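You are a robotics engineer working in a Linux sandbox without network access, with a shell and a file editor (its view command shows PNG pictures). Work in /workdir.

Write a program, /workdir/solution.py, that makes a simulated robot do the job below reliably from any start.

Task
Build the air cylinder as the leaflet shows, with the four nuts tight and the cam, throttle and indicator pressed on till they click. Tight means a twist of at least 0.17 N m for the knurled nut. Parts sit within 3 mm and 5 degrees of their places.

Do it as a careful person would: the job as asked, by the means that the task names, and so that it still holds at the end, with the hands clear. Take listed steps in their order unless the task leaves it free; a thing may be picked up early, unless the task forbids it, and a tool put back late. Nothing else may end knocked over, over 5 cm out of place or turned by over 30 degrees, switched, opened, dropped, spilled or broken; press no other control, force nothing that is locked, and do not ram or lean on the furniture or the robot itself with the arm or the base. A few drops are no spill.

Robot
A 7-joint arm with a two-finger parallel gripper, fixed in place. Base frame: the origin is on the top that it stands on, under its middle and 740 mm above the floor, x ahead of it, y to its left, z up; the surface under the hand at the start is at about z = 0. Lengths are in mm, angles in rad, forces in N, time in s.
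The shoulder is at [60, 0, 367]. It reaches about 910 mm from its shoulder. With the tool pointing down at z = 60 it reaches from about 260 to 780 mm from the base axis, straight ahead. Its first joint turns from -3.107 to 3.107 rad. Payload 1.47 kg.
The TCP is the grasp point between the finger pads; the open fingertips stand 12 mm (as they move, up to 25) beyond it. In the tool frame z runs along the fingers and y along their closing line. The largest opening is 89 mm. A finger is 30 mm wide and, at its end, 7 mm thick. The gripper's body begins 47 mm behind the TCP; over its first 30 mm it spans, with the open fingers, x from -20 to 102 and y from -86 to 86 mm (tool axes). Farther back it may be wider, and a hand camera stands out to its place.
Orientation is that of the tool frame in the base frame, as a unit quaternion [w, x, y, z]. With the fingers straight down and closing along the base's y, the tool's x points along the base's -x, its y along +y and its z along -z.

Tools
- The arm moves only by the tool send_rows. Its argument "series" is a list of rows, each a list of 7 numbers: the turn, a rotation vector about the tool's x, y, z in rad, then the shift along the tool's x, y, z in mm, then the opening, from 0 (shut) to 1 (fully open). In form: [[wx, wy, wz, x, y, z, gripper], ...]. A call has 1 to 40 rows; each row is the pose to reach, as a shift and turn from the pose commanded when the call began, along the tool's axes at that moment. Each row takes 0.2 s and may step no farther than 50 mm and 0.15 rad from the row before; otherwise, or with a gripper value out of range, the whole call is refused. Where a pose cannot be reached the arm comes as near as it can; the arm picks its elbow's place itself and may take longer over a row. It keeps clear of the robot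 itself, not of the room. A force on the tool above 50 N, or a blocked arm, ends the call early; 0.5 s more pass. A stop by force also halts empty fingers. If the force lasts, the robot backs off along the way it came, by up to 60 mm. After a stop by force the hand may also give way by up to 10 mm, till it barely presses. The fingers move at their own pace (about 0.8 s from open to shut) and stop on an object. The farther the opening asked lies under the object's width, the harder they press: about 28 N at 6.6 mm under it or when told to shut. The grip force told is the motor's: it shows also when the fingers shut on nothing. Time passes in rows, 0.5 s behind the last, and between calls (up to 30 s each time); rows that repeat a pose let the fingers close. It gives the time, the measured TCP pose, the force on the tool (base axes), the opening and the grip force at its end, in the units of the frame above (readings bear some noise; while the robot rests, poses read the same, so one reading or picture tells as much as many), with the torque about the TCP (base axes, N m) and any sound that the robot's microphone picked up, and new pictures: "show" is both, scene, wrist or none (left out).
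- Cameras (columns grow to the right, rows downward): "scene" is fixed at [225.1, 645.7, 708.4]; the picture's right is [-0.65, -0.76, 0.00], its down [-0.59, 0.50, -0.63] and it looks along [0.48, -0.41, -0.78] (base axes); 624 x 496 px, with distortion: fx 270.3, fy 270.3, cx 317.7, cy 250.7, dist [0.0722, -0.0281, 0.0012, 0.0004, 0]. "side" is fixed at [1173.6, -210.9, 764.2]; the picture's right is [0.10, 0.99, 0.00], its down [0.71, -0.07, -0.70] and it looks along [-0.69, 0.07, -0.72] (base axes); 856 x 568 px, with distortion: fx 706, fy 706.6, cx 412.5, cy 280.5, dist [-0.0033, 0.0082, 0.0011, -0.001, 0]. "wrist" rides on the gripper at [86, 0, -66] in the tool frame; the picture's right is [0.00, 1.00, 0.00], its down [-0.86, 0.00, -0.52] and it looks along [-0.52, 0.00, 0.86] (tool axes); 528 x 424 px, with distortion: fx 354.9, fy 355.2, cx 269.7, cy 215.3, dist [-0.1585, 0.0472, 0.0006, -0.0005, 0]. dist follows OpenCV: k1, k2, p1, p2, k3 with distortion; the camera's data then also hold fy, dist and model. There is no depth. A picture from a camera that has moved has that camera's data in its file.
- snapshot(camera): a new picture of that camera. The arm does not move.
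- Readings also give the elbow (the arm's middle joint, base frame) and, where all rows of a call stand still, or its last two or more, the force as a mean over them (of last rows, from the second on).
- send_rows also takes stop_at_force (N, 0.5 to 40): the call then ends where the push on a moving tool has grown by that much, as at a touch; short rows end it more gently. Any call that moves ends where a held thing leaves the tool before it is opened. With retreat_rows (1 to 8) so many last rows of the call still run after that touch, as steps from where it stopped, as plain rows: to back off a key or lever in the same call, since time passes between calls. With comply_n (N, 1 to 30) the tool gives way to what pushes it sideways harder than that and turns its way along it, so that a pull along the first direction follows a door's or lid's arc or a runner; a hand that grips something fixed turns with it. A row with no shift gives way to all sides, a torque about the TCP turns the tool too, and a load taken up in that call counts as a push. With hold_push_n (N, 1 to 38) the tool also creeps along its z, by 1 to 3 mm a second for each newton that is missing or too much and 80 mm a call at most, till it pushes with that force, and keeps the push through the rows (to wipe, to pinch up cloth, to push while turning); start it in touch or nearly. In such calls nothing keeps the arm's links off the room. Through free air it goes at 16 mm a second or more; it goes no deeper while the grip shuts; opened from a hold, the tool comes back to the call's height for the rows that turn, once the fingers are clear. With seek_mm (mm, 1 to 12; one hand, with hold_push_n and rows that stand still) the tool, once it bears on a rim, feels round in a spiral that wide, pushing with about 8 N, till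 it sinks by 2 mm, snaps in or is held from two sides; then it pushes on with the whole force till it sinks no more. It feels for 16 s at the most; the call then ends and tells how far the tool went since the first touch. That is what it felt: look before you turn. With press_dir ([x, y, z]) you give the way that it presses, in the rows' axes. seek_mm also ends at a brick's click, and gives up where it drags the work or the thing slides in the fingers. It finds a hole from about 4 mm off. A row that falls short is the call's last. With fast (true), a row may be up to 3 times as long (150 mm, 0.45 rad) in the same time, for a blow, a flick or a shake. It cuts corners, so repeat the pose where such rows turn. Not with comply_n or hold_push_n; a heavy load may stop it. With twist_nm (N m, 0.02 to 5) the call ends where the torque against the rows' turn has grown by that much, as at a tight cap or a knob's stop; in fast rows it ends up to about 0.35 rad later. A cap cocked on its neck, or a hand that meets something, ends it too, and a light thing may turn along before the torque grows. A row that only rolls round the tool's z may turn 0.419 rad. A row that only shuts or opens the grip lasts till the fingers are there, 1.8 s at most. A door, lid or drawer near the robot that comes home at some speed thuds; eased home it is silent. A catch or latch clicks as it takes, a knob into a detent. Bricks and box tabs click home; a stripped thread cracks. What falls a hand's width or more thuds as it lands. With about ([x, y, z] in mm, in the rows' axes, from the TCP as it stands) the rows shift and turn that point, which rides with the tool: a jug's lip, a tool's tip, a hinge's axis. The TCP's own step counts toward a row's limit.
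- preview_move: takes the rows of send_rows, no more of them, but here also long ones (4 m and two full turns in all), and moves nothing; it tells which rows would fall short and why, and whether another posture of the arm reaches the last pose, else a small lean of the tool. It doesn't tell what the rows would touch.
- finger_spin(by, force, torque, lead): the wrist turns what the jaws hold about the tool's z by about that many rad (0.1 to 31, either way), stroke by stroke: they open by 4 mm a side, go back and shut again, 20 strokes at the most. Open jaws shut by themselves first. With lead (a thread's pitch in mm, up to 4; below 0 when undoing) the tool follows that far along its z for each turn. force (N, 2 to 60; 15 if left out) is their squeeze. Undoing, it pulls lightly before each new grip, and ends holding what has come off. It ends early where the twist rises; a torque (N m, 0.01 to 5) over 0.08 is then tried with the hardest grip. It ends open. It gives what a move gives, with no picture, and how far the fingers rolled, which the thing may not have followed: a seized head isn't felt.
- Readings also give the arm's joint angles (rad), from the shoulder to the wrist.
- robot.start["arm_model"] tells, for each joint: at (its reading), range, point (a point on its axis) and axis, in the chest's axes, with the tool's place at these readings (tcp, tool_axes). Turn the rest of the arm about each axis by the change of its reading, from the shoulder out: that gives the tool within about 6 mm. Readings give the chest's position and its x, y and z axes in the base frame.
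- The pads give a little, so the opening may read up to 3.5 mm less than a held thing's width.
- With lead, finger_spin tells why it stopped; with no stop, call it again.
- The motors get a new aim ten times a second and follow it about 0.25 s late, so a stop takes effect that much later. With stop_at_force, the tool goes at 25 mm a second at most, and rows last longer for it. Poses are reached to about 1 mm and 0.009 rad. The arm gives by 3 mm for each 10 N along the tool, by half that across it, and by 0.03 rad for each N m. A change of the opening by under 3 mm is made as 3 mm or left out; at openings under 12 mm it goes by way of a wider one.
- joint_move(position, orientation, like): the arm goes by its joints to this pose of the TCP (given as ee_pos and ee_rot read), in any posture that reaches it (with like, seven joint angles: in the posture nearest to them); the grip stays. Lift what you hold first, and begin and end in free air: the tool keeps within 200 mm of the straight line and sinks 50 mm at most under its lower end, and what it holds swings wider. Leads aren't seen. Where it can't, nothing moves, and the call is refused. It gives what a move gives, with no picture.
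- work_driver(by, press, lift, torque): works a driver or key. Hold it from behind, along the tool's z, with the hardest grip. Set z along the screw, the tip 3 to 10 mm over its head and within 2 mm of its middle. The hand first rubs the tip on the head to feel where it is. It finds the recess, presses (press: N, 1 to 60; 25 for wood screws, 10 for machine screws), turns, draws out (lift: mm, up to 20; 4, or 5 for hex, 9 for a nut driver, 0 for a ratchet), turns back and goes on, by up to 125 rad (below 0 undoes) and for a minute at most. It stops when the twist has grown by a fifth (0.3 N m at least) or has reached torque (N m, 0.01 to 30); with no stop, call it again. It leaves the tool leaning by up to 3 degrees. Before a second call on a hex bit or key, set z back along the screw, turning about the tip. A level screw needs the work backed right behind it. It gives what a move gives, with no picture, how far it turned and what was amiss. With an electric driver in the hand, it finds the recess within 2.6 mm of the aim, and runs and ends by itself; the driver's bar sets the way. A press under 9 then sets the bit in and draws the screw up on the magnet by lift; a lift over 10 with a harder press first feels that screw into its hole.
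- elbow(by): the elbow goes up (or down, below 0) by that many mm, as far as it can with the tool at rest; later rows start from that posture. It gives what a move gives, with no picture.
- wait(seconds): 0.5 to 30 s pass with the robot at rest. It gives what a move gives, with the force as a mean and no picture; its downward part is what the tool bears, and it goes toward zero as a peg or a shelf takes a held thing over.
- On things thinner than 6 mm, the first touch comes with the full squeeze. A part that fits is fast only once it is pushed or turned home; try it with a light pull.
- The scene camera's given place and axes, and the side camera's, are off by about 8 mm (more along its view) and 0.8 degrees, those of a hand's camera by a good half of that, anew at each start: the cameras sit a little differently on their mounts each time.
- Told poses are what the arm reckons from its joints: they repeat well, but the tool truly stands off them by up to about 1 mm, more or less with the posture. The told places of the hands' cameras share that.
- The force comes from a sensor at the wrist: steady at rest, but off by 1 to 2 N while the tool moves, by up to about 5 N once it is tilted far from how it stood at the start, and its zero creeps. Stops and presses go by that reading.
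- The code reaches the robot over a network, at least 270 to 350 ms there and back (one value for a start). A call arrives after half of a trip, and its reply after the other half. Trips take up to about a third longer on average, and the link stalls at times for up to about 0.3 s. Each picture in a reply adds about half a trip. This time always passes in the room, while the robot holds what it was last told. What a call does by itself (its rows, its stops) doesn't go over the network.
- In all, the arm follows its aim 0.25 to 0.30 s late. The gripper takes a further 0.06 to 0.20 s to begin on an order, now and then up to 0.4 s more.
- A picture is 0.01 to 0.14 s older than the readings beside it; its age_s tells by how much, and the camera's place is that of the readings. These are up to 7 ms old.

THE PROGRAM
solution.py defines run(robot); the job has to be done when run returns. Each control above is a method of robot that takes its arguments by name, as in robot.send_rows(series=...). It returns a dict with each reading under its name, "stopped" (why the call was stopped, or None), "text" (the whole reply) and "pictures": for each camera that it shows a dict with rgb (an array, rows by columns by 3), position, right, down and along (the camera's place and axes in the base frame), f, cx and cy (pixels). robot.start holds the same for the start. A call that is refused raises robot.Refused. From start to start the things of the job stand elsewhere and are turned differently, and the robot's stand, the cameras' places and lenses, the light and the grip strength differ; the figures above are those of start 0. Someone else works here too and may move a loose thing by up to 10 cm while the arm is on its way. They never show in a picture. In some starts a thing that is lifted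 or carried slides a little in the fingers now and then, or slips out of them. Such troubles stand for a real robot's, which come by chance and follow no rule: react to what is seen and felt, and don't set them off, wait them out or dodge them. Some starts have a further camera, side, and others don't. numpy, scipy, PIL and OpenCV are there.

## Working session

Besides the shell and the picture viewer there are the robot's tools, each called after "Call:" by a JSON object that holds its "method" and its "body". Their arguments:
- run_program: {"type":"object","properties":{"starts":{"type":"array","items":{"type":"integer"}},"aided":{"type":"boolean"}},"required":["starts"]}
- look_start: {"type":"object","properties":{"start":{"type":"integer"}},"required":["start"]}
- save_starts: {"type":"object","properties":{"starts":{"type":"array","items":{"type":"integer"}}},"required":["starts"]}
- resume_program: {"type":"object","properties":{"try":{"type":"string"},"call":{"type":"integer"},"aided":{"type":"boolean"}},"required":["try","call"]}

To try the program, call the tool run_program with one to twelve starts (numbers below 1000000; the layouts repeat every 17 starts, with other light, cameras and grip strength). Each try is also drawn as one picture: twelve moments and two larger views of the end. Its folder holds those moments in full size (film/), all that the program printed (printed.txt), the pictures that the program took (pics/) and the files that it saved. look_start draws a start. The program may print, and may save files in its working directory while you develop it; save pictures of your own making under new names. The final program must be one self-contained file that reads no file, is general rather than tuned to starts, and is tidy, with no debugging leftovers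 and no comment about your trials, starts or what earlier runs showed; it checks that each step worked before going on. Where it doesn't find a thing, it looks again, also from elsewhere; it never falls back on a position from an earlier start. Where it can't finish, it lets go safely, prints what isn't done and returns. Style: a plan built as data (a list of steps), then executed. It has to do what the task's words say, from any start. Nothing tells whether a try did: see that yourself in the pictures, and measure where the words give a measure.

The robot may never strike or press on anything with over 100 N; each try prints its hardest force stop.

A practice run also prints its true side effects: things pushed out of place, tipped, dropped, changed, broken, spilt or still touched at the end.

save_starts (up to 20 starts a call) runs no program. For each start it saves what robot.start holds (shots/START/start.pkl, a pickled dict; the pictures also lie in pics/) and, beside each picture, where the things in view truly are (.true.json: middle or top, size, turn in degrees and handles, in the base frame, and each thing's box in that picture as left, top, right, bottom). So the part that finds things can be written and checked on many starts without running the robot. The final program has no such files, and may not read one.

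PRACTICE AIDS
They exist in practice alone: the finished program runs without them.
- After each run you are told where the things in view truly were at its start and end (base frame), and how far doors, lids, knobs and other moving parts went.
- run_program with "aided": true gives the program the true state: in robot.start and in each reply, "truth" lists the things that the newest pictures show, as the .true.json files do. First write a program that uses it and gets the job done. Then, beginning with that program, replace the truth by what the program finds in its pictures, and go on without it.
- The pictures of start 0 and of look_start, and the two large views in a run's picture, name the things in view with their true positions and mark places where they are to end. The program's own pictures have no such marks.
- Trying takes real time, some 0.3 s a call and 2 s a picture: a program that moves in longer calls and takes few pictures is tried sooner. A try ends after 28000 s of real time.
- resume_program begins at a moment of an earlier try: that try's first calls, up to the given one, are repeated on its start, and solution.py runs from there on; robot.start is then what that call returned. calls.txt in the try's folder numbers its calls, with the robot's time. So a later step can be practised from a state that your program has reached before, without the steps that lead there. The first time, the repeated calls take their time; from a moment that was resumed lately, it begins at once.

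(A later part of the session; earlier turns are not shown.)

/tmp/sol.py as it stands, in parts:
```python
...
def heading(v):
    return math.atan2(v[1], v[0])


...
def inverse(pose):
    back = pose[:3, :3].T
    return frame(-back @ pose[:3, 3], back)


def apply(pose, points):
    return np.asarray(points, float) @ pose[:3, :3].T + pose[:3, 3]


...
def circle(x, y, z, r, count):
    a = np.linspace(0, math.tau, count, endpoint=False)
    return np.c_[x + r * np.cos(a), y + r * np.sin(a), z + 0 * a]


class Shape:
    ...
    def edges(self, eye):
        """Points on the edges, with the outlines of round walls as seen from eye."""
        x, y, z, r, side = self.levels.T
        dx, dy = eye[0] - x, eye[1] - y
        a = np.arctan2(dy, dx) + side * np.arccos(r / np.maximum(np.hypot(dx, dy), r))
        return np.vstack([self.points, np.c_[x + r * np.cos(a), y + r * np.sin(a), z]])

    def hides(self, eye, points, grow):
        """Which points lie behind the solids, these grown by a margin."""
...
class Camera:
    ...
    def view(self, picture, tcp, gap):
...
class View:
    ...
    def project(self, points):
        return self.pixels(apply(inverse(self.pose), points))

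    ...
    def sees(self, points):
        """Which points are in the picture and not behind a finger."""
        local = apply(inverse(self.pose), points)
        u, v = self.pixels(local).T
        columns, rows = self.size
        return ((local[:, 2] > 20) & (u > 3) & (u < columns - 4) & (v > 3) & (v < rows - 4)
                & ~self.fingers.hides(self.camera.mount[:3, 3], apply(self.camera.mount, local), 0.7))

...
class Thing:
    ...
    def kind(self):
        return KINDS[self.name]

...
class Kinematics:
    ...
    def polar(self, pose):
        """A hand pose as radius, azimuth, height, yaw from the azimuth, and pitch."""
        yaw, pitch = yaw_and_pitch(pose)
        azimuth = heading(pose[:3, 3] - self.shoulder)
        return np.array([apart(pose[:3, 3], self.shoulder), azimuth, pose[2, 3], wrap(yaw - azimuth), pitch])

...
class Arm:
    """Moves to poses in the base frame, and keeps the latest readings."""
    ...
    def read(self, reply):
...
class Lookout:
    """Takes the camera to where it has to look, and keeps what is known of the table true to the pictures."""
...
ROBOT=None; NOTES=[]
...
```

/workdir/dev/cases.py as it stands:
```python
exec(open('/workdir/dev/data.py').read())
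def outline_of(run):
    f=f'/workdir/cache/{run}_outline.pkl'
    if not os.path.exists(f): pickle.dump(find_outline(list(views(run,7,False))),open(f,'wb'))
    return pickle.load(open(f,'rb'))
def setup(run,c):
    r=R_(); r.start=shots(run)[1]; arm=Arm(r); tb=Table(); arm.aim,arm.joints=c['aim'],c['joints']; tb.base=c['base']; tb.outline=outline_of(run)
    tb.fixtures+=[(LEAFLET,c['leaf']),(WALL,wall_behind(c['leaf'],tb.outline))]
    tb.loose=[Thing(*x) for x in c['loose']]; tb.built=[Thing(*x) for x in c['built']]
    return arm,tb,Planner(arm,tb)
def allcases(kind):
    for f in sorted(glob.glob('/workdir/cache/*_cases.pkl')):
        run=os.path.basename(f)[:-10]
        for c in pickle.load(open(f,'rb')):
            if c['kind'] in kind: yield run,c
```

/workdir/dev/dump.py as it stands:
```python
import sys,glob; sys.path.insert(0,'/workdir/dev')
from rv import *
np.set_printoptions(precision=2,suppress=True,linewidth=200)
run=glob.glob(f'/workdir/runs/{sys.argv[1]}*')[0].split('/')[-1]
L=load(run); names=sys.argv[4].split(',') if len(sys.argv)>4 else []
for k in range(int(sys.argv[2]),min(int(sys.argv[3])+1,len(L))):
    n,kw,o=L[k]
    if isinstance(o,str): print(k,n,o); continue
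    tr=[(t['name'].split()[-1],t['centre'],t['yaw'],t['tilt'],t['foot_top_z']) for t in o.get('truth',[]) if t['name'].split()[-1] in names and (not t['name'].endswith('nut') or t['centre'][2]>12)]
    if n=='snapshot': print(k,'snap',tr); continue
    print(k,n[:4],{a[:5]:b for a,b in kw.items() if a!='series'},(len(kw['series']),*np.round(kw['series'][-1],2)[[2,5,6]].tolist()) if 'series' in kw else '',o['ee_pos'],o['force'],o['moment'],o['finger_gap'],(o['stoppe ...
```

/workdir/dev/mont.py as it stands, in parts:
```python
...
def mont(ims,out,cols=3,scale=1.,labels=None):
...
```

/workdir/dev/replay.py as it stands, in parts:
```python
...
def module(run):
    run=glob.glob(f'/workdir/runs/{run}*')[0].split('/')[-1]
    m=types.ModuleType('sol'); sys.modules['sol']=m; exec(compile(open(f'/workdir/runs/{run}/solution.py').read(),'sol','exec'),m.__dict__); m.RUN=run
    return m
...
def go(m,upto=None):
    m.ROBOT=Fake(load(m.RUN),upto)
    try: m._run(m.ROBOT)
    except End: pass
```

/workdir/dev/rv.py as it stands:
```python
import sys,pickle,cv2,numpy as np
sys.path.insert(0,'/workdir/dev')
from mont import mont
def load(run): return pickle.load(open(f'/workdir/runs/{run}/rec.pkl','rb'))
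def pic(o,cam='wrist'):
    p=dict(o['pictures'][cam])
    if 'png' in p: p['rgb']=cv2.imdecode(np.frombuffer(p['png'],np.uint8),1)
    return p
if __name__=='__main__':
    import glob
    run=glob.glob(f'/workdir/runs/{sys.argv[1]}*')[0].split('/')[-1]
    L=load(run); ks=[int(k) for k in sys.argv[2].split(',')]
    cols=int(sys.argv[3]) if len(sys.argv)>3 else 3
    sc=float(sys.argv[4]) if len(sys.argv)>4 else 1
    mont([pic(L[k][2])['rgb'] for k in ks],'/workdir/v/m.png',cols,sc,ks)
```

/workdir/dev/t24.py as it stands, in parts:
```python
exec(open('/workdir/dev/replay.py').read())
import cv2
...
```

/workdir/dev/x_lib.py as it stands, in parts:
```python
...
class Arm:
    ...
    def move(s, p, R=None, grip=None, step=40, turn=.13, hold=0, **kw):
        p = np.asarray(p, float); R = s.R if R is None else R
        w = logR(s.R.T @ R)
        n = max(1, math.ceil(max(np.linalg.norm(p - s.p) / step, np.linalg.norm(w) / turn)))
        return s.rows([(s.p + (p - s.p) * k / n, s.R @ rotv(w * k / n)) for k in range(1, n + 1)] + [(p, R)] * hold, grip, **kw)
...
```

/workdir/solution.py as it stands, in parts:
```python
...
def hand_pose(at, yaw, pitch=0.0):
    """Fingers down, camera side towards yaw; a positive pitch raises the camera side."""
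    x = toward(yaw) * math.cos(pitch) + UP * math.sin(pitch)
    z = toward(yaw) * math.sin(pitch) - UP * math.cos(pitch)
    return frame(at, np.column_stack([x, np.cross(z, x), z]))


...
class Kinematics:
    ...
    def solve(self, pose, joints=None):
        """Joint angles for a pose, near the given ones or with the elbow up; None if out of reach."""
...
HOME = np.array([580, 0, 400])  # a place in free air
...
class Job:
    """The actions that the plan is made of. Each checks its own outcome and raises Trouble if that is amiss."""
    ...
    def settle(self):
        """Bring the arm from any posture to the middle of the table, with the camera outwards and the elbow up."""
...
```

View /workdir/v/m.png

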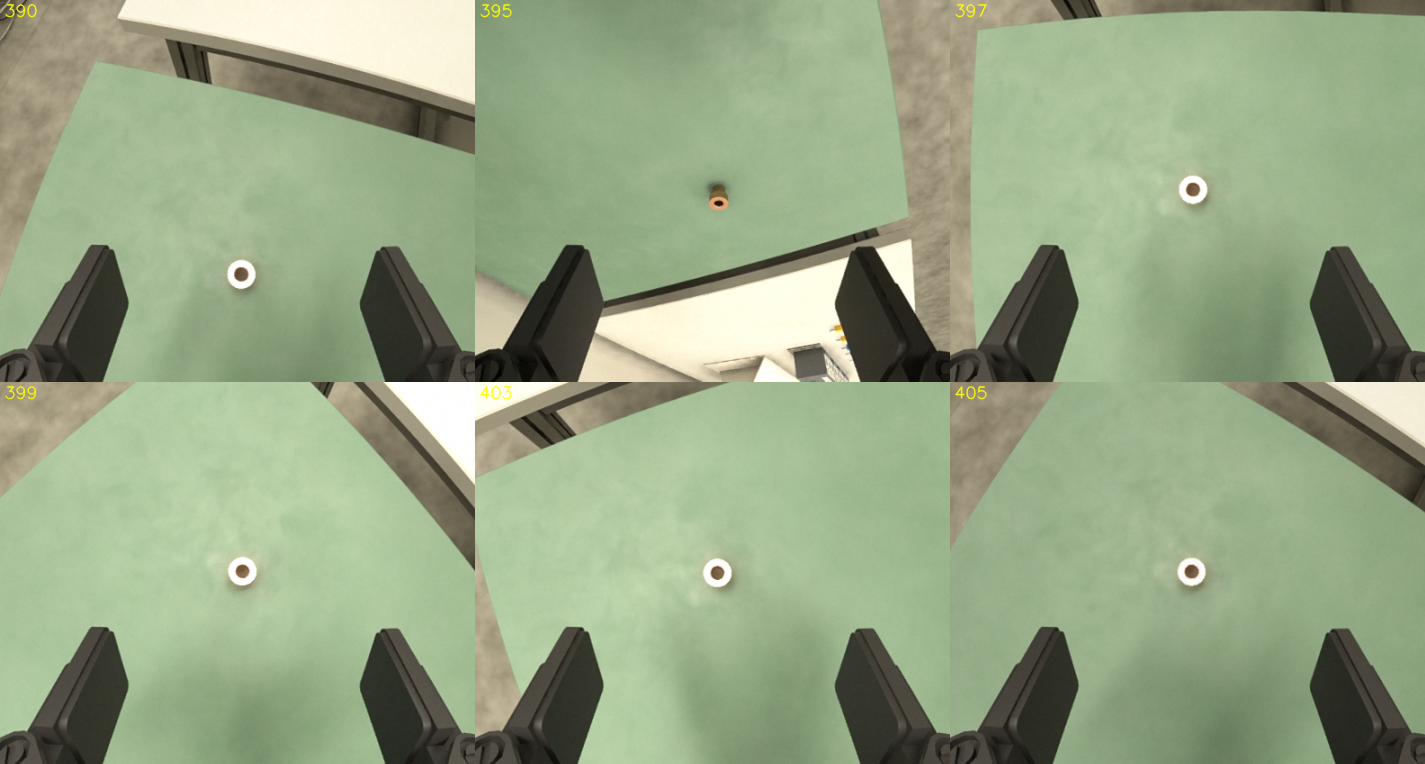

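```bash
cd /workdir && cat > dev/t25.py <<'EOF'
exec(open('/workdir/dev/replay.py').read())
import cv2
m=module(sys.argv[1]); want=[int(k) for k in sys.argv[2].split(',')]
ims=[];labs=[]
def draw(view,shape,poses,lab):
    c=view.project(m.apply(poses[0],np.array([[0,0,20.]])))[0]; S=6
    x0,y0=int(c[0])-45,min(int(c[1])-70,424-140)
    im=cv2.resize(np.clip(255*(view.image[y0:y0+140,x0:x0+90].clip(0)/255)**0.6,0,255).astype(np.uint8),None,fx=S,fy=S,interpolation=cv2.INTER_CUBIC)
    for pose,col in zip(poses,[(255,0,0),(255,255,0)]):
        eye=m.apply(m.inverse(pose),view.pose[:3,3]); own=shape.edges(eye); P=m.apply(pose,own)
        ok=view.sees(P)&~shape.hides(eye,own,-0.3)
        for p in view.project(P[ok]): cv2.circle(im,(int((p[0]-x0+.5)*S),int((p[1]-y0+.5)*S)),2,col,-1)
    ims.append(im); labs.append(lab)
old=m.Lookout.track_held
def hook(self,view,kind,move):
    r=old(self,view,kind,move)
    if m.ROBOT.n in want: draw(view,kind.shape,[view.tool@move.held,view.tool@r],m.ROBOT.n)
    return r
m.Lookout.track_held=hook
olds=m.Lookout.spot; ol=m.Arm.look
def look(self): m.LAST=ol(self); return m.LAST
m.Arm.look=look
def spot(self,part,spread):
    r=olds(self,part,spread)
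    if m.ROBOT.n in want: draw(m.LAST,part.kind.shape,[part.pose],m.ROBOT.n); print(m.ROBOT.n,part.middle,np.degrees(m.heading(part.pose[:3,2])),[t for t in m.ROBOT.truth if part.name in t['name']])
    return r
m.Lookout.spot=spot
go(m,max(want)+1)
mont(ims,'/workdir/v/m.png',3,1,labs)
EOF
python dev/t25.py 021_start165 520,524,527
```

```text
520 [412.77 110.79   8.  ] 38.935656050511 [{'name': 'pressure indicator', 'centre': [412.0, 111.0, 8.0], 'size': [16.0, 16.0, 41.0], 'yaw': 39.0, 'tilt': 90, 'foot_top_z': [0.0, 16.0]}]
```

View /workdir/v/m.png

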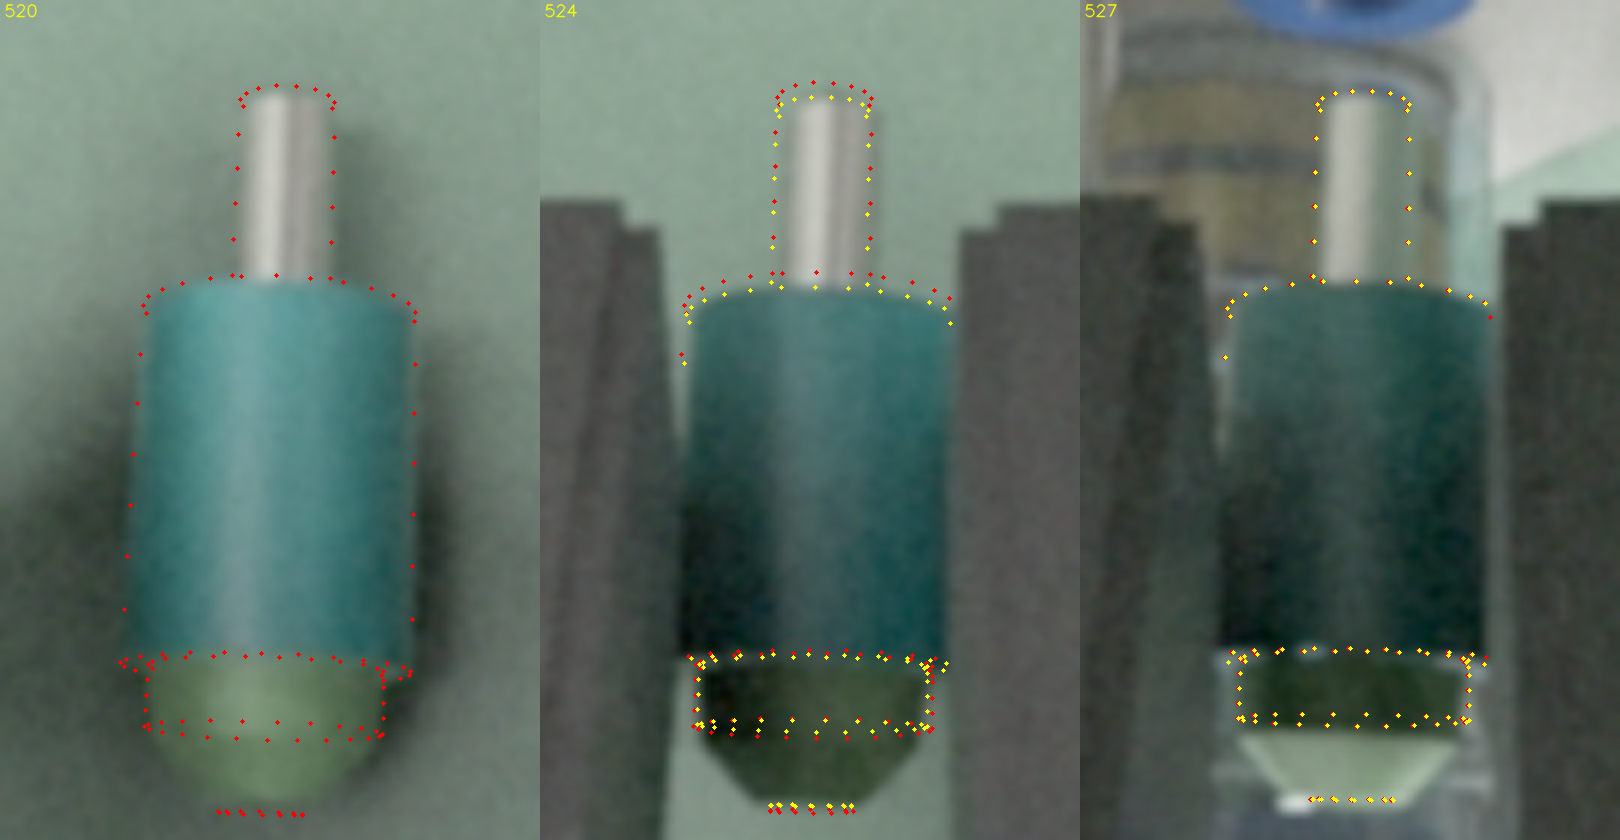

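```bash
cd /workdir && grep -H "slipped" runs/*/notes.txt | cut -c1-140; cut -c1-240 runs/021_start154/notes.txt | grep -v -E "stroke|seated|\] base" | awk '/DONE set in: cap/{f=1} f' | head -50; python dev/dump.py 021_start154 228 244 nut | cut -c1-250; ls runs/021_start154
```

```text
runs/020_start150/notes.txt:[86 t=202 rt=188 cpu=34] TROUBLE the sleeve slipped out
runs/020_start150/notes.txt:[187 t=421 rt=360 cpu=41] TROUBLE the nut slipped out
runs/021_start154/notes.txt:[238 t=540 rt=700 cpu=23] TROUBLE the nut slipped out
runs/021_start160/notes.txt:[137 t=304 rt=343 cpu=25] TROUBLE the cap slipped out
[116 t=259 rt=301 cpu=19] DONE set in: cap None
[116 t=259 rt=301 cpu=19] move nut [483.31   0.82  29.05  -0.3    0.13] [380.19   0.66  29.05   0.5    0.13] False
[118 t=261 rt=304 cpu=19] spot nut [ 0.28  0.87 -0.  ] 0.71 0.8597236981934112
[121 t=270 rt=311 cpu=19] spot nut [ 0.12 -0.72 -0.  ] 0.62 0.7611622962437987
[122 t=273 rt=313 cpu=19] H [-4.11  0.   28.91] [-4.   -0.   28.77] 22.0
[125 t=276 rt=318 cpu=19] held Fit(x=array([-0.27,  0.36,  0.  ,  0.  ]), match=0.5016547809947621, count=55) Fit(x=array([-0.02,  0.37, -0.14,  0.01]), match=0.4156568353826349, count=55)
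[132 t=292 rt=333 cpu=19] move nut [380.96   0.66  32.16  -0.6    0.  ] [542.08   0.57 152.16  -0.44   0.  ] True
[134 t=296 rt=336 cpu=20] spot nut [-1.42  0.36 -0.  ] 0.8 0.8538461538461538
[137 t=305 rt=343 cpu=20] spot nut [ 0.17 -0.56 -0.  ] 0.72 0.792797118847539
[138 t=308 rt=345 cpu=20] H [-0.73  0.   31.5 ] [ 0.    0.   32.16] 22.0
[141 t=310 rt=350 cpu=20] held Fit(x=array([-0.09,  0.21,  0.35,  0.01]), match=0.6803629691140693, count=57) Fit(x=array([-0.05,  0.21,  0.35,  0.01]), match=0.6295590986285293, count=57)
[144 t=317 rt=358 cpu=20] held Fit(x=array([-0.11, -0.08,  0.38,  0.01]), match=0.6632349831717355, count=56) Fit(x=array([-0.06, -0.12,  0.36,  0.01]), match=0.6631028311593192, count=56)
[146 t=321 rt=363 cpu=20] probe [-28.24  28.26 124.4 ] [-0.3 -0.6  0. ]
[147 t=324 rt=367 cpu=20] push [-28.34  28.58 119.9 ] [-1.4 -3.3  2.8]
[180 t=404 rt=496 cpu=21] DONE screw on: nut None
[180 t=404 rt=496 cpu=21] move nut [311.37   0.88  32.16   0.     0.  ] [520.26   0.71 152.16  -0.58   0.  ] True
[182 t=408 rt=499 cpu=21] spot nut [-1.16 -0.31 -0.  ] 0.73 0.8427612655800575
[185 t=417 rt=509 cpu=21] spot nut [ 0.79  0.28 -0.  ] 0.48 0.8100517368810052
[186 t=419 rt=511 cpu=21] H [ 0.38  0.   33.  ] [ 0.    0.   32.16] 21.3
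[189 t=422 rt=515 cpu=21] held Fit(x=array([-0.19,  0.43,  0.06,  0.  ]), match=0.4059290452436967, count=55) Fit(x=array([-0.02,  0.12, -0.02,  0.03]), match=0.37929819280450994, count=55)
[192 t=429 rt=525 cpu=21] held Fit(x=array([-0.24, -0.39,  0.07,  0.01]), match=0.5701010964133523, count=55) Fit(x=array([-0.02, -0.4 , -0.06,  0.03]), match=0.5838860251686789, count=55)
[194 t=433 rt=530 cpu=22] probe [ 27.84 -28.48 125.2 ] [ 0.1 -1.1  0.1]
[195 t=435 rt=535 cpu=22] push [ 27.67 -27.44 120.21] [-0.1 -0.6  0.4]
[228 t=517 rt=685 cpu=22] DONE screw on: nut None
[228 t=517 rt=685 cpu=22] move nut [284.93   0.7   32.16   0.     0.  ] [492.02   0.62 152.16  -0.49   0.  ] True
[230 t=523 rt=689 cpu=22] spot nut [-0.98  0.03 -0.  ] 0.8 0.8166023166023166
[233 t=532 rt=693 cpu=22] spot nut [ 0.63 -0.51 -0.  ] 0.58 0.8135386119257088
[234 t=534 rt=694 cpu=22] H [-0.28  0.   32.3 ] [ 0.    0.   32.16] 21.7
[237 t=537 rt=698 cpu=23] held Fit(x=array([-0.04,  0.21,  0.24,  0.01]), match=0.4851762907845633, count=56) Fit(x=array([-0.03,  0.21,  0.27,  0.01]), match=0.4693901538848877, count=56)
[238 t=540 rt=700 cpu=23] TROUBLE the nut slipped out
[242 t=546 rt=705 cpu=23] refind [(0.77, array([ 1.16, -0.13,  0.83])), (0.76, array([ 1.16, -0.14,  0.84]))]
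[279 t=632 rt=764 cpu=32] examined nut [1010.7  -262.34   10.4 ] (np.float64(0.6871727534390996), np.float64(0.6137339055793991), 0.44687769571940106, 1) [(array([1010.7 , -262.34,   10.4 ]), 0.8203047484373349, (np.float64(0.68717275343909
[279 t=632 rt=764 cpu=33] TROUBLE there is no way to take the nut
[283 t=643 rt=770 cpu=33] refind [(0.76, array([ 0.2 , -0.35,  0.35])), (0.75, array([ 0.14, -0.31,  0.24]))]
[283 t=643 rt=770 cpu=33] move nut [445.34   0.05  32.16   0.     0.  ] [491.5    0.62 152.16  -0.49   0.  ] True
[285 t=647 rt=773 cpu=33] spot nut [-0.65 -0.   -0.  ] 0.75 0.8462273161413563
[288 t=656 rt=777 cpu=33] spot nut [ 0.39 -0.43 -0.  ] 0.49 0.8346403764284114
[289 t=659 rt=777 cpu=33] H [-0.2  0.  32. ] [ 0.    0.   32.16] 22.0
[292 t=662 rt=780 cpu=33] held Fit(x=array([-0.1 ,  0.23,  0.25,  0.01]), match=0.5159527628045333, count=57) Fit(x=array([-0.05,  0.23,  0.23,  0.02]), match=0.5088218555115817, count=57)
[295 t=670 rt=786 cpu=33] held Fit(x=array([-0.09, -0.07,  0.29,  0.01]), match=0.6207842910498903, count=57) Fit(x=array([-0.04, -0.09,  0.27,  0.01]), match=0.5962182453700474, count=56)
[297 t=673 rt=788 cpu=34] probe [ 27.4  27.8 125.2] [-0.1 -0.8  0.2]
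[298 t=676 rt=792 cpu=34] push [ 28.16  28.62 119.8 ] [-0.7 -3.4  4.7]
[331 t=756 rt=884 cpu=34] DONE screw on: nut None
[331 t=756 rt=884 cpu=34] TROUBLE there is no way to take the nut
[335 t=766 rt=889 cpu=35] refind [(0.76, array([ 0.64, -0.52,  0.39])), (0.76, array([ 0.62, -0.54,  0.41]))]
[335 t=766 rt=890 cpu=35] TROUBLE there is no way to take the nut
[339 t=771 rt=893 cpu=36] refind [(0.75, array([ 0.44, -0.17,  0.8 ])), (0.75, array([ 0.43, -0.19,  0.84]))]
[339 t=771 rt=893 cpu=36] TROUBLE there is no way to take the nut
[343 t=776 rt=896 cpu=37] refind [(0.73, array([ 0.64, -0.24,  0.58])), (0.73, array([ 0.61, -0.21,  0.53]))]
[343 t=776 rt=897 cpu=37] TROUBLE there is no way to take the nut
228 snap [('nut', [454.0, 340.0, 122.0], -20.0, 0, [114.0, 131.0]), ('nut', [516.0, 292.0, 123.0], 72.0, 0, [114.0, 131.0])]
229 send {} (20, -2.53, 30.66, 1.0) [277.8, 183.2, 169.1] [-0.2, -0.5, -0.2] [0.07, -0.01, 0.01] 88.7  
230 snap [('nut', [454.0, 340.0, 122.0], -20.0, 0, [114.0, 131.0]), ('nut', [516.0, 292.0, 123.0], 72.0, 0, [114.0, 131.0])]
231 send {} (2, 0.0, 0.0, 0.43) [278.2, 183.3, 169.5] [0.3, -0.6, -0.3] [0.09, 0.06, 0.02] 37.6  
232 send {'stop_': 5} (29, 0.0, 137.23, 0.43) [277.2, 183.8, 32.3] [-0.3, -0.5, -0.2] [0.07, -0.04, 0.01] 37.6  
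233 snap [('nut', [454.0, 340.0, 122.0], -20.0, 0, [114.0, 131.0]), ('nut', [516.0, 292.0, 123.0], 72.0, 0, [114.0, 131.0])]
234 send {} (2, 0.0, 0.0, 0.0) [277.0, 183.6, 32.1] [-0.4, -0.5, -0.2] [0.07, -0.04, 0.01] 21.7  
235 send {'stop_': 12} (3, 0.0, -7.99, 0.0) [277.3, 183.6, 40.1] [0.0, -0.4, -0.5] [0.06, 0.02, 0.02] 21.7  
236 send {} (2, 0.0, -14.02, 0.0) [276.2, 183.2, 53.8] [0.0, -0.4, -0.3] [0.06, 0.02, 0.01] 21.7  
237 snap [('nut', [454.0, 340.0, 122.0], -20.0, 0, [114.0, 131.0]), ('nut', [516.0, 292.0, 123.0], 72.0, 0, [114.0, 131.0]), ('nut', [277.0, 184.0, 30.0], 88.0, 1, [22.0, 39.0])]
238 send {} (16, 0.58, -148.35, 0.0) [386.8, 248.8, 122.6] [0.0, -0.4, 0.1] [0.07, 0.01, 0.01] 0.0 stopped in row 10: the held th 
239 send {} (2, 0.0, 0.0, 0.09) [387.0, 248.9, 122.7] [-0.2, -0.2, 0.0] [0.04, 0.0, 0.01] 8.0  thud
240 send {} (2, 0.0, -20.0, 0.09) [386.6, 248.8, 142.2] [0.1, -1.1, 0.1] [0.15, 0.04, 0.01] 8.0  thud
241 send {} (11, -1.2, -95.71, 1.0) [484.0, 467.5, 238.6] [0.3, -0.6, -0.4] [0.08, 0.05, 0.0] 88.3  
242 snap [('nut', [454.0, 340.0, 122.0], -20.0, 0, [114.0, 131.0]), ('nut', [516.0, 292.0, 123.0], 72.0, 0, [114.0, 131.0])]
243 snap [('nut', [454.0, 340.0, 122.0], -20.0, 0, [114.0, 131.0]), ('nut', [516.0, 292.0, 123.0], 72.0, 0, [114.0, 131.0])]
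244 send {} (10, 0.93, 12.37, 1.0) [387.3, 248.9, 281.3] [0.0, -0.5, -0.4] [0.08, 0.0, 0.03] 88.3  
calls.txt
film
film.png
notes.txt
pics
printed.txt
rec.pkl
solution.py
```

```bash
cd /workdir && cat dev/tplan.py dev/data.py; cat dev/stub.py mk.sh dev/ed.py; ls dev
```

```text
exec(open('/workdir/dev/cases.py').read())
sys.path.insert(0,'/workdir')
from tab import truth
LEAF={8:(419,-250,180),12:(223,-363,135),13:(207,-513,138),16:(200,-480,135)}
OUTL={}
for run in RUNS: OUTL[int(run.split('start')[1])%17]=run
def setup17(s):
    r=R_(); r.start=pickle.load(open(f'/workdir/shots/{s}/start.pkl','rb')); arm=Arm(r); tb=Table()
    arm.aim=hand_pose((420,0,400),0); arm.joints=arm.kinematics.solve(arm.aim)
    T=truth(s); lf=LEAF.get(s)
    for t in T:
        n=t['name'].split()[-1]; x,y,_=t['centre']; yaw=math.radians(t['yaw'])
        if n=='base': tb.base=planar(x,y,yaw)@planar(0,15)
        elif n=='leaflet': lf=(x,y,t['yaw'])
        else: tb.loose.append(Thing(n,KINDS[n].resting((x,y,0),yaw,math.radians(t['tilt']))))
    L=planar(lf[0],lf[1],math.radians(lf[2]))@planar(0,-96); tb.fixtures.append((LEAFLET,L))
    if s in OUTL: tb.outline=outline_of(OUTL[s]); tb.fixtures.append((WALL,wall_behind(L,tb.outline)))
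    else:
        pts=np.array([t.middle[:2] for t in tb.loose]); pts=np.vstack([pts+100*toward(a)[:2] for a in np.arange(8)*math.pi/4])
        tb.outline=cv2.convexHull(pts.astype(np.float32))
    return arm,tb,Planner(arm,tb)
def do(arm,tb,pl,part,st):
    out=[]
    for k in range(5):
        t0=time.time()
        try: m=pl.next_move(part,st)
        except Trouble: out.append(f'FAIL at {part.middle.round()} r{arm.kinematics.polar(part.pose)[0]:.0f} tilt {tilt_of(part.pose):.2f} ({time.time()-t0:.1f}s)'); break
        a,b=arm.kinematics.polar(m.pick),arm.kinematics.polar(m.place)
        out.append(f'[r{a[0]:.0f} psi{a[3]:.1f} p{math.degrees(a[4]):.0f} w{m.width} e{np.linalg.norm(m.entry-m.pick):.0f} -> r{b[0]:.0f} psi{b[3]:.1f} p{math.degrees(b[4]):.0f}{" B" if pl.bend<.7 else ""} {time.time()-t0:.1f}s]')
        arm.aim=raised(m.place,50); arm.joints=arm.kinematics.solve(arm.aim,arm.kinematics.solve(m.place)); part.pose=m.place@m.held
        if m.final: break
        part.pose=rested(part.kind,part.pose)
    return out
STEPS=[s for s in PLAN if s.name in KINDS]
if __name__=='__main__':
  mode=sys.argv[1]
  for s in map(int,sys.argv[2:]):
    arm,tb,pl=setup17(s); print('---',s,flush=True); rng=np.random.default_rng(s)
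    for st in STEPS:
        part=min((t for t in tb.loose if t.name==st.name),key=lambda t:apart(t.middle,tb.base[:3,3])); tag=''
        if mode!='plain':
            for n in range(400):
                at=part.middle*(1,1,0)+toward(rng.uniform(0,7))*rng.uniform(50,100)
                if Terrain(tb.solids(without=part),int(part.kind.height/2+25-n/8)).height(at[None])[0]==0 and tb.inside(at)>30 and np.linalg.norm(at)<850: break
            tilt=rng.choice(part.kind.tilts) if mode=='fall' else part.kind.tilts[0]; tag=f'({tilt})'
            part.pose=part.kind.resting(at,rng.uniform(0,7),math.radians(tilt))
        out=do(arm,tb,pl,part,st)
        if len(out)>1 or ' p0 ' not in out[0]: print('  ',st.name,tag,*out,flush=True)
        tb.build(part,st)
"""Offline views of recorded runs, with a calibrated mount and the truth."""
import sys,os,pickle,glob,time
sys.path.insert(0,'/workdir/dev')
from rv import load,pic,mont
SRC=os.environ.get('SRC','p1_geom p2_shape p3_view p4_find p5_arm p6_plan p7_look p8_job').split()
for n in SRC: exec(compile(open(f'/workdir/src/{n}.py').read(),f'/workdir/src/{n}.py','exec'))
np.set_printoptions(precision=2,suppress=True,linewidth=200)
def note(*a): pass
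RUNS=['016_start0','016_start3']+[f'018_start{s}' for s in (102,*range(104,115))]
def tname(t): return t['name'].split()[-1]
def tpose(t):
    x,y,_=t['centre']; P=planar(x,y,math.radians(t['yaw']))
    if tname(t)=='base': return P@planar(0,15)
    if tname(t)=='leaflet': return P@planar(0,-96)
    k=KINDS[tname(t)]; tilt=math.radians(min(k.tilts,key=lambda d:abs(d-t['tilt'])))
    return k.resting((x,y,t['foot_top_z'][0] if t['foot_top_z'][0]>3 else 0),math.radians(t['yaw']),tilt)
def shots(run):
    """light list of (k, picture with png, tcp, gap, truth), and the start"""
    f=f'/workdir/cache/{run}_s.pkl'
    if os.path.exists(f): return pickle.load(open(f,'rb'))
    L=load(run); out=[]
    for k,(n,kw,o) in enumerate(L):
        if not isinstance(o,dict): continue
        if 'ee_pos' in o: last=o
        if n=='snapshot': out.append((k,o['pictures']['wrist'],np.array(last['ee_pos']),last['finger_gap'],o.get('truth')))
    start={k:v for k,v in L[0][2].items() if k!='pictures'}
    pickle.dump((out,start),open(f,'wb')); return out,start
def views(run,n=None,calibrated=True,cam=None):
    cam=cam or Camera()
    if calibrated: cam.mount=mount_of(run)[0]
    for s in shots(run)[0][:n]:
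        p=dict(s[1]); p['rgb']=cv2.imdecode(np.frombuffer(p['png'],np.uint8),1)
        v=cam.view(p,s[2],s[3]); v.k=s[0]; v.truth=s[4]; v.rgb=p['rgb']; v.gap=s[3]
        yield v
class R_: pass
def mkjob(run):
    r=R_(); r.start=shots(run)[1]; return Job(r)
def mount_of(run): return pickle.load(open(f'/workdir/cache/{run}_mount.pkl','rb'))
PAL=dict(table=(0,70,0),glass=(0,200,255),blue=(0,0,255),teal=(0,255,170),red=(255,0,0),yellow=(255,255,0),orange=(255,128,0),bronze=(150,80,60),grey=(140,140,140),dark=(110,0,130),white=(255,255,255))
def labels(v):
    o=np.zeros_like(v.rgb)
    for c,col in PAL.items(): o[v.shows(c)]=col
    return o

ROBOT=None; NOTES=[]
def note(tag,*a):
    R=ROBOT; NOTES.append(f'[{R.n} t={R.t:.0f} rt={_tm.time()-R.t0:.0f} cpu={_tm.process_time()-R.c0:.0f}] '+' '.join(map(str,(tag,*a))))
    if tag in('TROUBLE',): print(NOTES[-1][:160])
def tname(t): return t['name'].split()[-1]
def lasttruth():
    return next((e[2].get('truth',[]) for e in ROBOT.log[::-1] if isinstance(e[2],dict) and e[0]=='snapshot'),[])
_run=run
def run(robot):
    global ROBOT
    ROBOT=Rec(robot); ROBOT.c0=_tm.process_time()
    try: _run(ROBOT)
    except BaseException: _tb.print_exc(); NOTES.append(_tb.format_exc())
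    open('notes.txt','w').write('\n'.join(NOTES)+'\n'); print(f'calls {ROBOT.n} t {ROBOT.t:.0f} rt {_tm.time()-ROBOT.t0:.0f}')
    ROBOT.save()
#!/bin/sh
# dev build: sources + recorder + extras;   "final": sources without DEV lines
if [ "$1" = final ]; then cat src/p[1-8]*.py | grep -v '# DEV$' > /tmp/sol.py
else cat src/p[1-8]*.py dev/h_rec.py dev/stub.py "$@" > /tmp/sol.py; fi
cp /tmp/sol.py solution.py; python -c "import solution"
def edit(path,*pairs):
    path='/workdir/'+path; s=open(path).read()
    for a,b in pairs:
        assert s.count(a)==1,(s.count(a),a)
        s=s.replace(a,b)
    open(path,'w').write(s)
def between(path,a,b,new):
    path='/workdir/'+path; s=open(path).read(); assert s.count(a)==1,(s.count(a),a)
    i=s.index(a); j=s.index(b,i+1) if b else len(s)
    open(path,'w').write(s[:i]+new+s[j:])
c1_geom.py
c2_shape.py
c4_arm.py
cases.py
col.py
col2.py
col3.py
crops.py
data.py
dj.py
dump.py
e1.py
e2.py
e3.py
e4.py
e5.py
e6.py
e7.py
e8.py
ed.py
exp1.py
exp2.py
g1.npy
g1.py
g2.npy
g2.py
g3.py
h_rec.py
ikfit.py
lib0.py
mont.py
replay.py
replay_old.py
rv.py
stub.py
t1.py
t10.py
t11.py
t12.py
t13.py
t14.py
t2.py
t20.py
t21.py
t22.py
t23.py
t24.py
t25.py
t3.py
t4.py
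t5.py
t6.py
t7.py
t8.py
t9.py
tplan.py
x_lib.py
x_vis.py
```

```bash
cd /workdir && cat > dev/e9.py <<'EOF'
def run(robot):
    job=Job(robot); arm=job.arm; job.settle()
    def jm(pose,like):
        x,y,z,w=Rotation.from_matrix(pose[:3,:3]).as_quat().tolist()
        try:
            r=robot.joint_move(position=pose[:3,3].tolist(),orientation=[w,x,y,z],like=list(like)); arm.read(r); arm.aim=arm.pose
            print('ok',r['t'],arm.joints,r['ee_pos'],r['stopped'],r['text'].split('elbow')[1][:300].replace('\n',' | '))
        except robot.Refused as e: print('refused',e)
    P=hand_pose((572,-21,382),0)
    jm(P,[-0.15,0.86,0.38,0.65,2.85,-1.6,-3.0])
    jm(hand_pose(HOME,0),arm.kinematics.solve(hand_pose(HOME,0)))
    jm(hand_pose((500,0,400),0.5),[0,0.1,0,1.9,2.9,-1.2,-2.6])
    jm(hand_pose(HOME,0),arm.kinematics.solve(hand_pose(HOME,0)))
    jm(hand_pose((450,-200,400),-2.5),[-1.85,0.78,1.52,2.21,2.17,-0.9,-2.86])
    jm(hand_pose(HOME,0),arm.kinematics.solve(hand_pose(HOME,0)))
    jm(hand_pose((450,200,400),2.8),[0.4,0.1,0,1.9,0,1.2,-2.4])
    jm(hand_pose(HOME,0),arm.kinematics.solve(hand_pose(HOME,0)))
EOF
cp solution.py /tmp/keep.py; ./mk.sh dev/e9.py
```

```text
(no output)
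```

Call:
{"method": "run_program", "body": {"starts": [0], "aided": true}}

```text
start 0: the program ran to its end; ended at 43 s after 11 calls; force stops 0; side effects: none; picture: runs/022_start0/film.png
truly, at the start (base frame, mm): cylinder base middle [489.0, -360.0, 63.0], turned 133.0 degrees; cylinder barrel middle [678.0, -519.0, 35.0], turned -114.0 degrees; piston middle [350.0, -295.0, 64.0], turned -42.0 degrees; stop sleeve middle [628.0, -200.0, 10.0], turned -99.0 degrees; return spring middle [615.0, -293.0, 22.0], turned -82.0 degrees; front cap middle [726.0, -375.0, 18.0], turned 68.0 degrees; guide bush middle [568.0, -479.0, 12.0], turned -132.0 degrees; knurled nut middle [453.0, -139.0, 9.0], turned -21.0 degrees; knurled nut middle [231.0, 64.0, 9.0], turned -161.0 degrees; knurled nut middle [347.0, 47.0, 9.0], turned -86.0 degrees; knurled nut middle [363.0, -8.0, 9.0], turned 138.0 degrees; trip cam middle [291.0, -176.0, 12.0], turned 5.0 degrees; air throttle middle [434.0, -5.0, 9.0], turned -28.0 degrees; pressure indicator middle [384.0, -103.0, 8.0], turned -105.0 degrees; fitting holder middle [258.0, -95.0, 9.0], turned 135.0 degrees; leaflet middle [246.0, -436.0, 133.0], turned 145.0 degrees
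truly, at the end (base frame, mm): cylinder base middle [489.0, -360.0, 63.0], turned 133.0 degrees; cylinder barrel middle [678.0, -519.0, 35.0], turned -114.0 degrees; piston middle [350.0, -295.0, 64.0], turned -42.0 degrees; stop sleeve middle [628.0, -200.0, 10.0], turned -99.0 degrees; return spring middle [615.0, -293.0, 22.0], turned -82.0 degrees; front cap middle [726.0, -375.0, 18.0], turned 68.0 degrees; guide bush middle [568.0, -479.0, 12.0], turned -132.0 degrees; knurled nut middle [453.0, -139.0, 9.0], turned -21.0 degrees; knurled nut middle [231.0, 64.0, 9.0], turned -161.0 degrees; knurled nut middle [347.0, 47.0, 9.0], turned -86.0 degrees; knurled nut middle [363.0, -8.0, 9.0], turned 138.0 degrees; trip cam middle [291.0, -176.0, 12.0], turned 5.0 degrees; air throttle middle [434.0, -5.0, 9.0], turned -28.0 degrees; pressure indicator middle [384.0, -103.0, 8.0], turned -105.0 degrees
ok 17.4 [-0.19  0.84  0.47  0.7   2.79 -1.65 -3.03] [571.6, -21.3, 381.6] None : [309.0, -22.8, 528.1] | chest position: [0.0, -0.0, 367.0] | chest axes: [[1.0, 0.0, 0.0], [0.0, 1.0, 0.0], [0.0, 0.0, 1.0]]
ok 23.6 [ 0.11  0.14 -0.12  1.67  0.02  1.33 -0.01] [579.8, -0.2, 400.3] None : [151.9, 4.0, 650.0] | chest position: [0.0, -0.0, 367.0] | chest axes: [[1.0, 0.0, 0.0], [0.0, 1.0, 0.0], [0.0, 0.0, 1.0]]
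refused it found no way there; nothing moved
ok 25.0 [ 0.11  0.14 -0.12  1.67  0.02  1.33 -0.01] [579.8, 0.0, 400.1] None : [151.9, 4.0, 650.0] | chest position: [0.0, -0.0, 367.0] | chest axes: [[1.0, 0.0, 0.0], [0.0, 1.0, 0.0], [0.0, 0.0, 1.0]]
ok 29.7 [-0.91  0.47  0.69  1.31  2.85 -1.46 -0.88] [450.0, -199.8, 400.6] None : [189.7, -112.0, 609.9] | chest position: [0.0, -0.0, 367.0] | chest axes: [[1.0, 0.0, 0.0], [0.0, 1.0, 0.0], [0.0, 0.0, 1.0]]
ok 35.5 [-0.07  0.14  0.07  1.66 -0.    1.34  0.  ] [580.2, -0.7, 399.8] None : [153.1, -2.7, 650.2] | chest position: [0.0, -0.0, 367.0] | chest axes: [[1.0, 0.0, 0.0], [0.0, 1.0, 0.0], [0.0, 0.0, 1.0]]
ok 39.2 [ 0.41 -0.14  0.07  1.98  0.01  1.3  -2.33] [449.6, 200.3, 400.2] None : [69.0, 8.0, 663.9] | chest position: [0.0, -0.0, 367.0] | chest axes: [[1.0, 0.0, 0.0], [0.0, 1.0, 0.0], [0.0, 0.0, 1.0]]
ok 42.9 [ 0.01  0.14 -0.02  1.66  0.    1.34  0.  ] [579.8, -0.5, 400.5] None : [153.2, -0.1, 649.8] | chest position: [0.0, -0.0, 367.0] | chest axes: [[1.0, 0.0, 0.0], [0.0, 1.0, 0.0], [0.0, 0.0, 1.0]]
```

```bash
cd /workdir && cat > dev/t26.py <<'EOF'
exec(open('/workdir/dev/replay.py').read())
m=module(sys.argv[1]); want=[int(k) for k in sys.argv[2].split(',')]
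old=m.Arm.follow
def hook(self,poses,*a,**k):
    if m.ROBOT.n+1 in want:
        q=self.joints; print('call',m.ROBOT.n+1,q)
        for p in poses:
            q2=self.kinematics.solve(p,q); print('   ',self.kinematics.polar(p),q2); q=q if q2 is None else q2
    r=old(self,poses,*a,**k)
    if m.ROBOT.n in want: print('real',self.joints)
    return r
m.Arm.follow=hook; go(m,max(want)+1)
EOF
python dev/t26.py 021_start157 486,494 | cut -c1-150
```

```text
call 486 [ 0.03  0.18 -0.03  2.92 -1.38  0.52 -0.07]
    [206.26  -0.3   57.96   1.65  -0.48] [-0.01  0.15 -0.06  2.92 -1.29  0.48 -0.14]
    [212.47  -0.31  58.72   1.55  -0.42] [-0.06  0.15 -0.08  2.91 -1.19  0.43 -0.2 ]
    [218.68  -0.33  59.38   1.45  -0.36] [-0.11  0.14 -0.11  2.91 -1.09  0.38 -0.26]
    [224.89  -0.34  59.93   1.34  -0.31] [-0.16  0.14 -0.12  2.9  -0.99  0.34 -0.31]
    [231.1   -0.35  60.37   1.24  -0.25] [-0.2   0.14 -0.13  2.9  -0.87  0.29 -0.36]
    [237.31  -0.36  61.28   1.14  -0.2 ] [-0.25  0.13 -0.13  2.91 -0.75  0.24 -0.41]
    [243.51  -0.37  62.3    1.03  -0.14] [-0.31  0.13 -0.11  2.92 -0.62  0.19 -0.47]
    [249.72  -0.38  63.19   0.93  -0.08] [-0.38  0.13 -0.07  2.94 -0.47  0.13 -0.52]
    [255.93  -0.39  63.97   0.83  -0.03] [-0.48  0.13  0.01  2.95 -0.31  0.07 -0.58]
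    [262.14  -0.41  64.62   0.72   0.03] [-0.63  0.14  0.16  2.97 -0.16  0.01 -0.63]
    [268.35  -0.42  65.14   0.62   0.09] [-0.81  0.16  0.31  2.98 -0.08 -0.06 -0.62]
    [274.56  -0.43  65.55   0.51   0.14] [-0.92  0.19  0.39  3.   -0.06 -0.15 -0.57]
    [280.76  -0.44  65.82   0.41   0.2 ] [-0.96  0.23  0.41  3.01 -0.03 -0.25 -0.5 ]
    [286.97  -0.45  65.96   0.31   0.25] [-0.95  0.28  0.41  3.02  0.01 -0.37 -0.44]
    [293.18  -0.46  65.98   0.2    0.31] [-0.93  0.34  0.4   3.03  0.08 -0.5  -0.38]
    [299.39  -0.47  65.98   0.1    0.37] [-0.9   0.4   0.4   3.03  0.15 -0.63 -0.32]
    [305.6   -0.49  65.89  -0.     0.42] [-0.85  0.48  0.41  3.02  0.24 -0.77 -0.25]
    [311.81  -0.5   65.68  -0.11   0.48] [-0.8   0.56  0.41  3.    0.34 -0.91 -0.18]
    [318.01  -0.51  65.33  -0.21   0.54] [-0.75  0.65  0.42  2.97  0.44 -1.02 -0.1 ]
    [324.22  -0.52  64.86  -0.31   0.59] [-0.69  0.72  0.44  2.92  0.56 -1.12 -0.02]
    [330.43  -0.53  64.26  -0.42   0.65] [-0.64  0.79  0.45  2.87  0.68 -1.2   0.05]
    [336.58  -0.54  71.77  -0.52   0.7 ] [-0.59  0.81  0.48  2.82  0.83 -1.24  0.1 ]
    [342.59  -0.55  79.96  -0.62   0.76] [-0.55  0.82  0.5   2.75  0.98 -1.26  0.12]
    [348.43  -0.56  88.84  -0.72   0.81] [-0.52  0.84  0.52  2.68  1.12 -1.28  0.13]
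    [352.25  -0.57 105.91  -0.78   0.85] [-0.51  0.8   0.55  2.64  1.24 -1.28  0.1 ]
    [354.93  -0.58 123.34  -0.82   0.87] [-0.52  0.76  0.58  2.62  1.33 -1.28  0.06]
    [357.6   -0.58 140.76  -0.87   0.89] [-0.52  0.72  0.6   2.59  1.42 -1.29  0.01]
    [362.35  -0.59 152.01  -0.95   0.94] [-0.51  0.74  0.6   2.5   1.51 -1.33 -0.02]
    [367.87  -0.6  167.45  -1.04   0.99] [-0.5   0.75  0.59  2.41  1.61 -1.38 -0.06]
    [374.08  -0.61 172.51  -1.14   1.04] [-0.48  0.81  0.56  2.28  1.69 -1.45 -0.08]
real [-0.41  0.79  0.49  2.28  1.72 -1.4  -0.09]
call 494 [-0.33  0.78  0.41  2.27  1.74 -1.34 -0.09]
    [382.07  -0.61 174.06  -1.15   0.94] [-0.4   0.69  0.45  2.27  1.78 -1.25 -0.2 ]
    [391.39  -0.61 174.87  -1.15   0.81] [-0.49  0.62  0.5   2.24  1.83 -1.15 -0.34]
    [400.71  -0.61 175.21  -1.15   0.68] [-0.58  0.56  0.54  2.2   1.91 -1.05 -0.49]
    [410.03  -0.61 175.22  -1.15   0.55] [-0.69  0.54  0.59  2.14  2.02 -0.97 -0.68]
    [419.17  -0.61 183.19  -1.15   0.42] [-0.82  0.52  0.65  2.05  2.16 -0.93 -0.9 ]
    [428.05  -0.61 200.68  -1.15   0.3 ] [-0.95  0.53  0.73  1.94  2.31 -0.95 -1.13]
    [436.99  -0.61 224.9   -1.15   0.18] [-1.08  0.56  0.81  1.8   2.46 -1.02 -1.34]
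    [445.43  -0.61 260.    -1.15   0.06] [-1.16  0.6   0.88  1.65  2.57 -1.14 -1.51]
    [450.    -0.61 260.    -1.08   0.  ] [-1.2   0.66  0.91  1.59  2.59 -1.17 -1.62]
    [450.    -0.62 225.15  -0.95   0.  ] [-1.2   0.7   0.9   1.64  2.54 -1.1  -1.7 ]
    [450.    -0.62 214.52  -0.82   0.  ] [-1.22  0.73  0.92  1.66  2.5  -1.09 -1.81]
    [450.    -0.63 214.52  -0.68   0.  ] [-1.24  0.74  0.95  1.66  2.48 -1.1  -1.92]
    [450.    -0.64 214.52  -0.55   0.  ] [-1.26  0.76  0.98  1.66  2.45 -1.11 -2.04]
    [450.    -0.64 214.52  -0.41   0.  ] [-1.28  0.77  1.01  1.67  2.43 -1.12 -2.15]
    [450.    -0.65 214.52  -0.28   0.  ] [-1.3   0.79  1.04  1.67  2.4  -1.13 -2.26]
    [450.    -0.65 215.1   -0.15   0.  ] [-1.32  0.8   1.07  1.67  2.38 -1.14 -2.38]
    [450.    -0.66 221.6   -0.01   0.  ] [-1.34  0.81  1.11  1.67  2.36 -1.17 -2.5 ]
    [450.    -0.66 258.43   0.12   0.  ] [-1.38  0.8   1.18  1.62  2.37 -1.26 -2.64]
    [436.28  -0.67 258.63   0.2    0.  ] [-1.43  0.77  1.22  1.7   2.38 -1.24 -2.71]
    [416.86  -0.67 224.3    0.2    0.  ] [-1.47  0.75  1.2   1.84  2.36 -1.13 -2.66]
    [384.95  -0.67 205.52   0.2    0.  ] [-1.54  0.68  1.22  2.    2.37 -1.02 -2.62]
real [-1.55  0.72  1.26  2.    2.33 -1.06 -2.58]
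```

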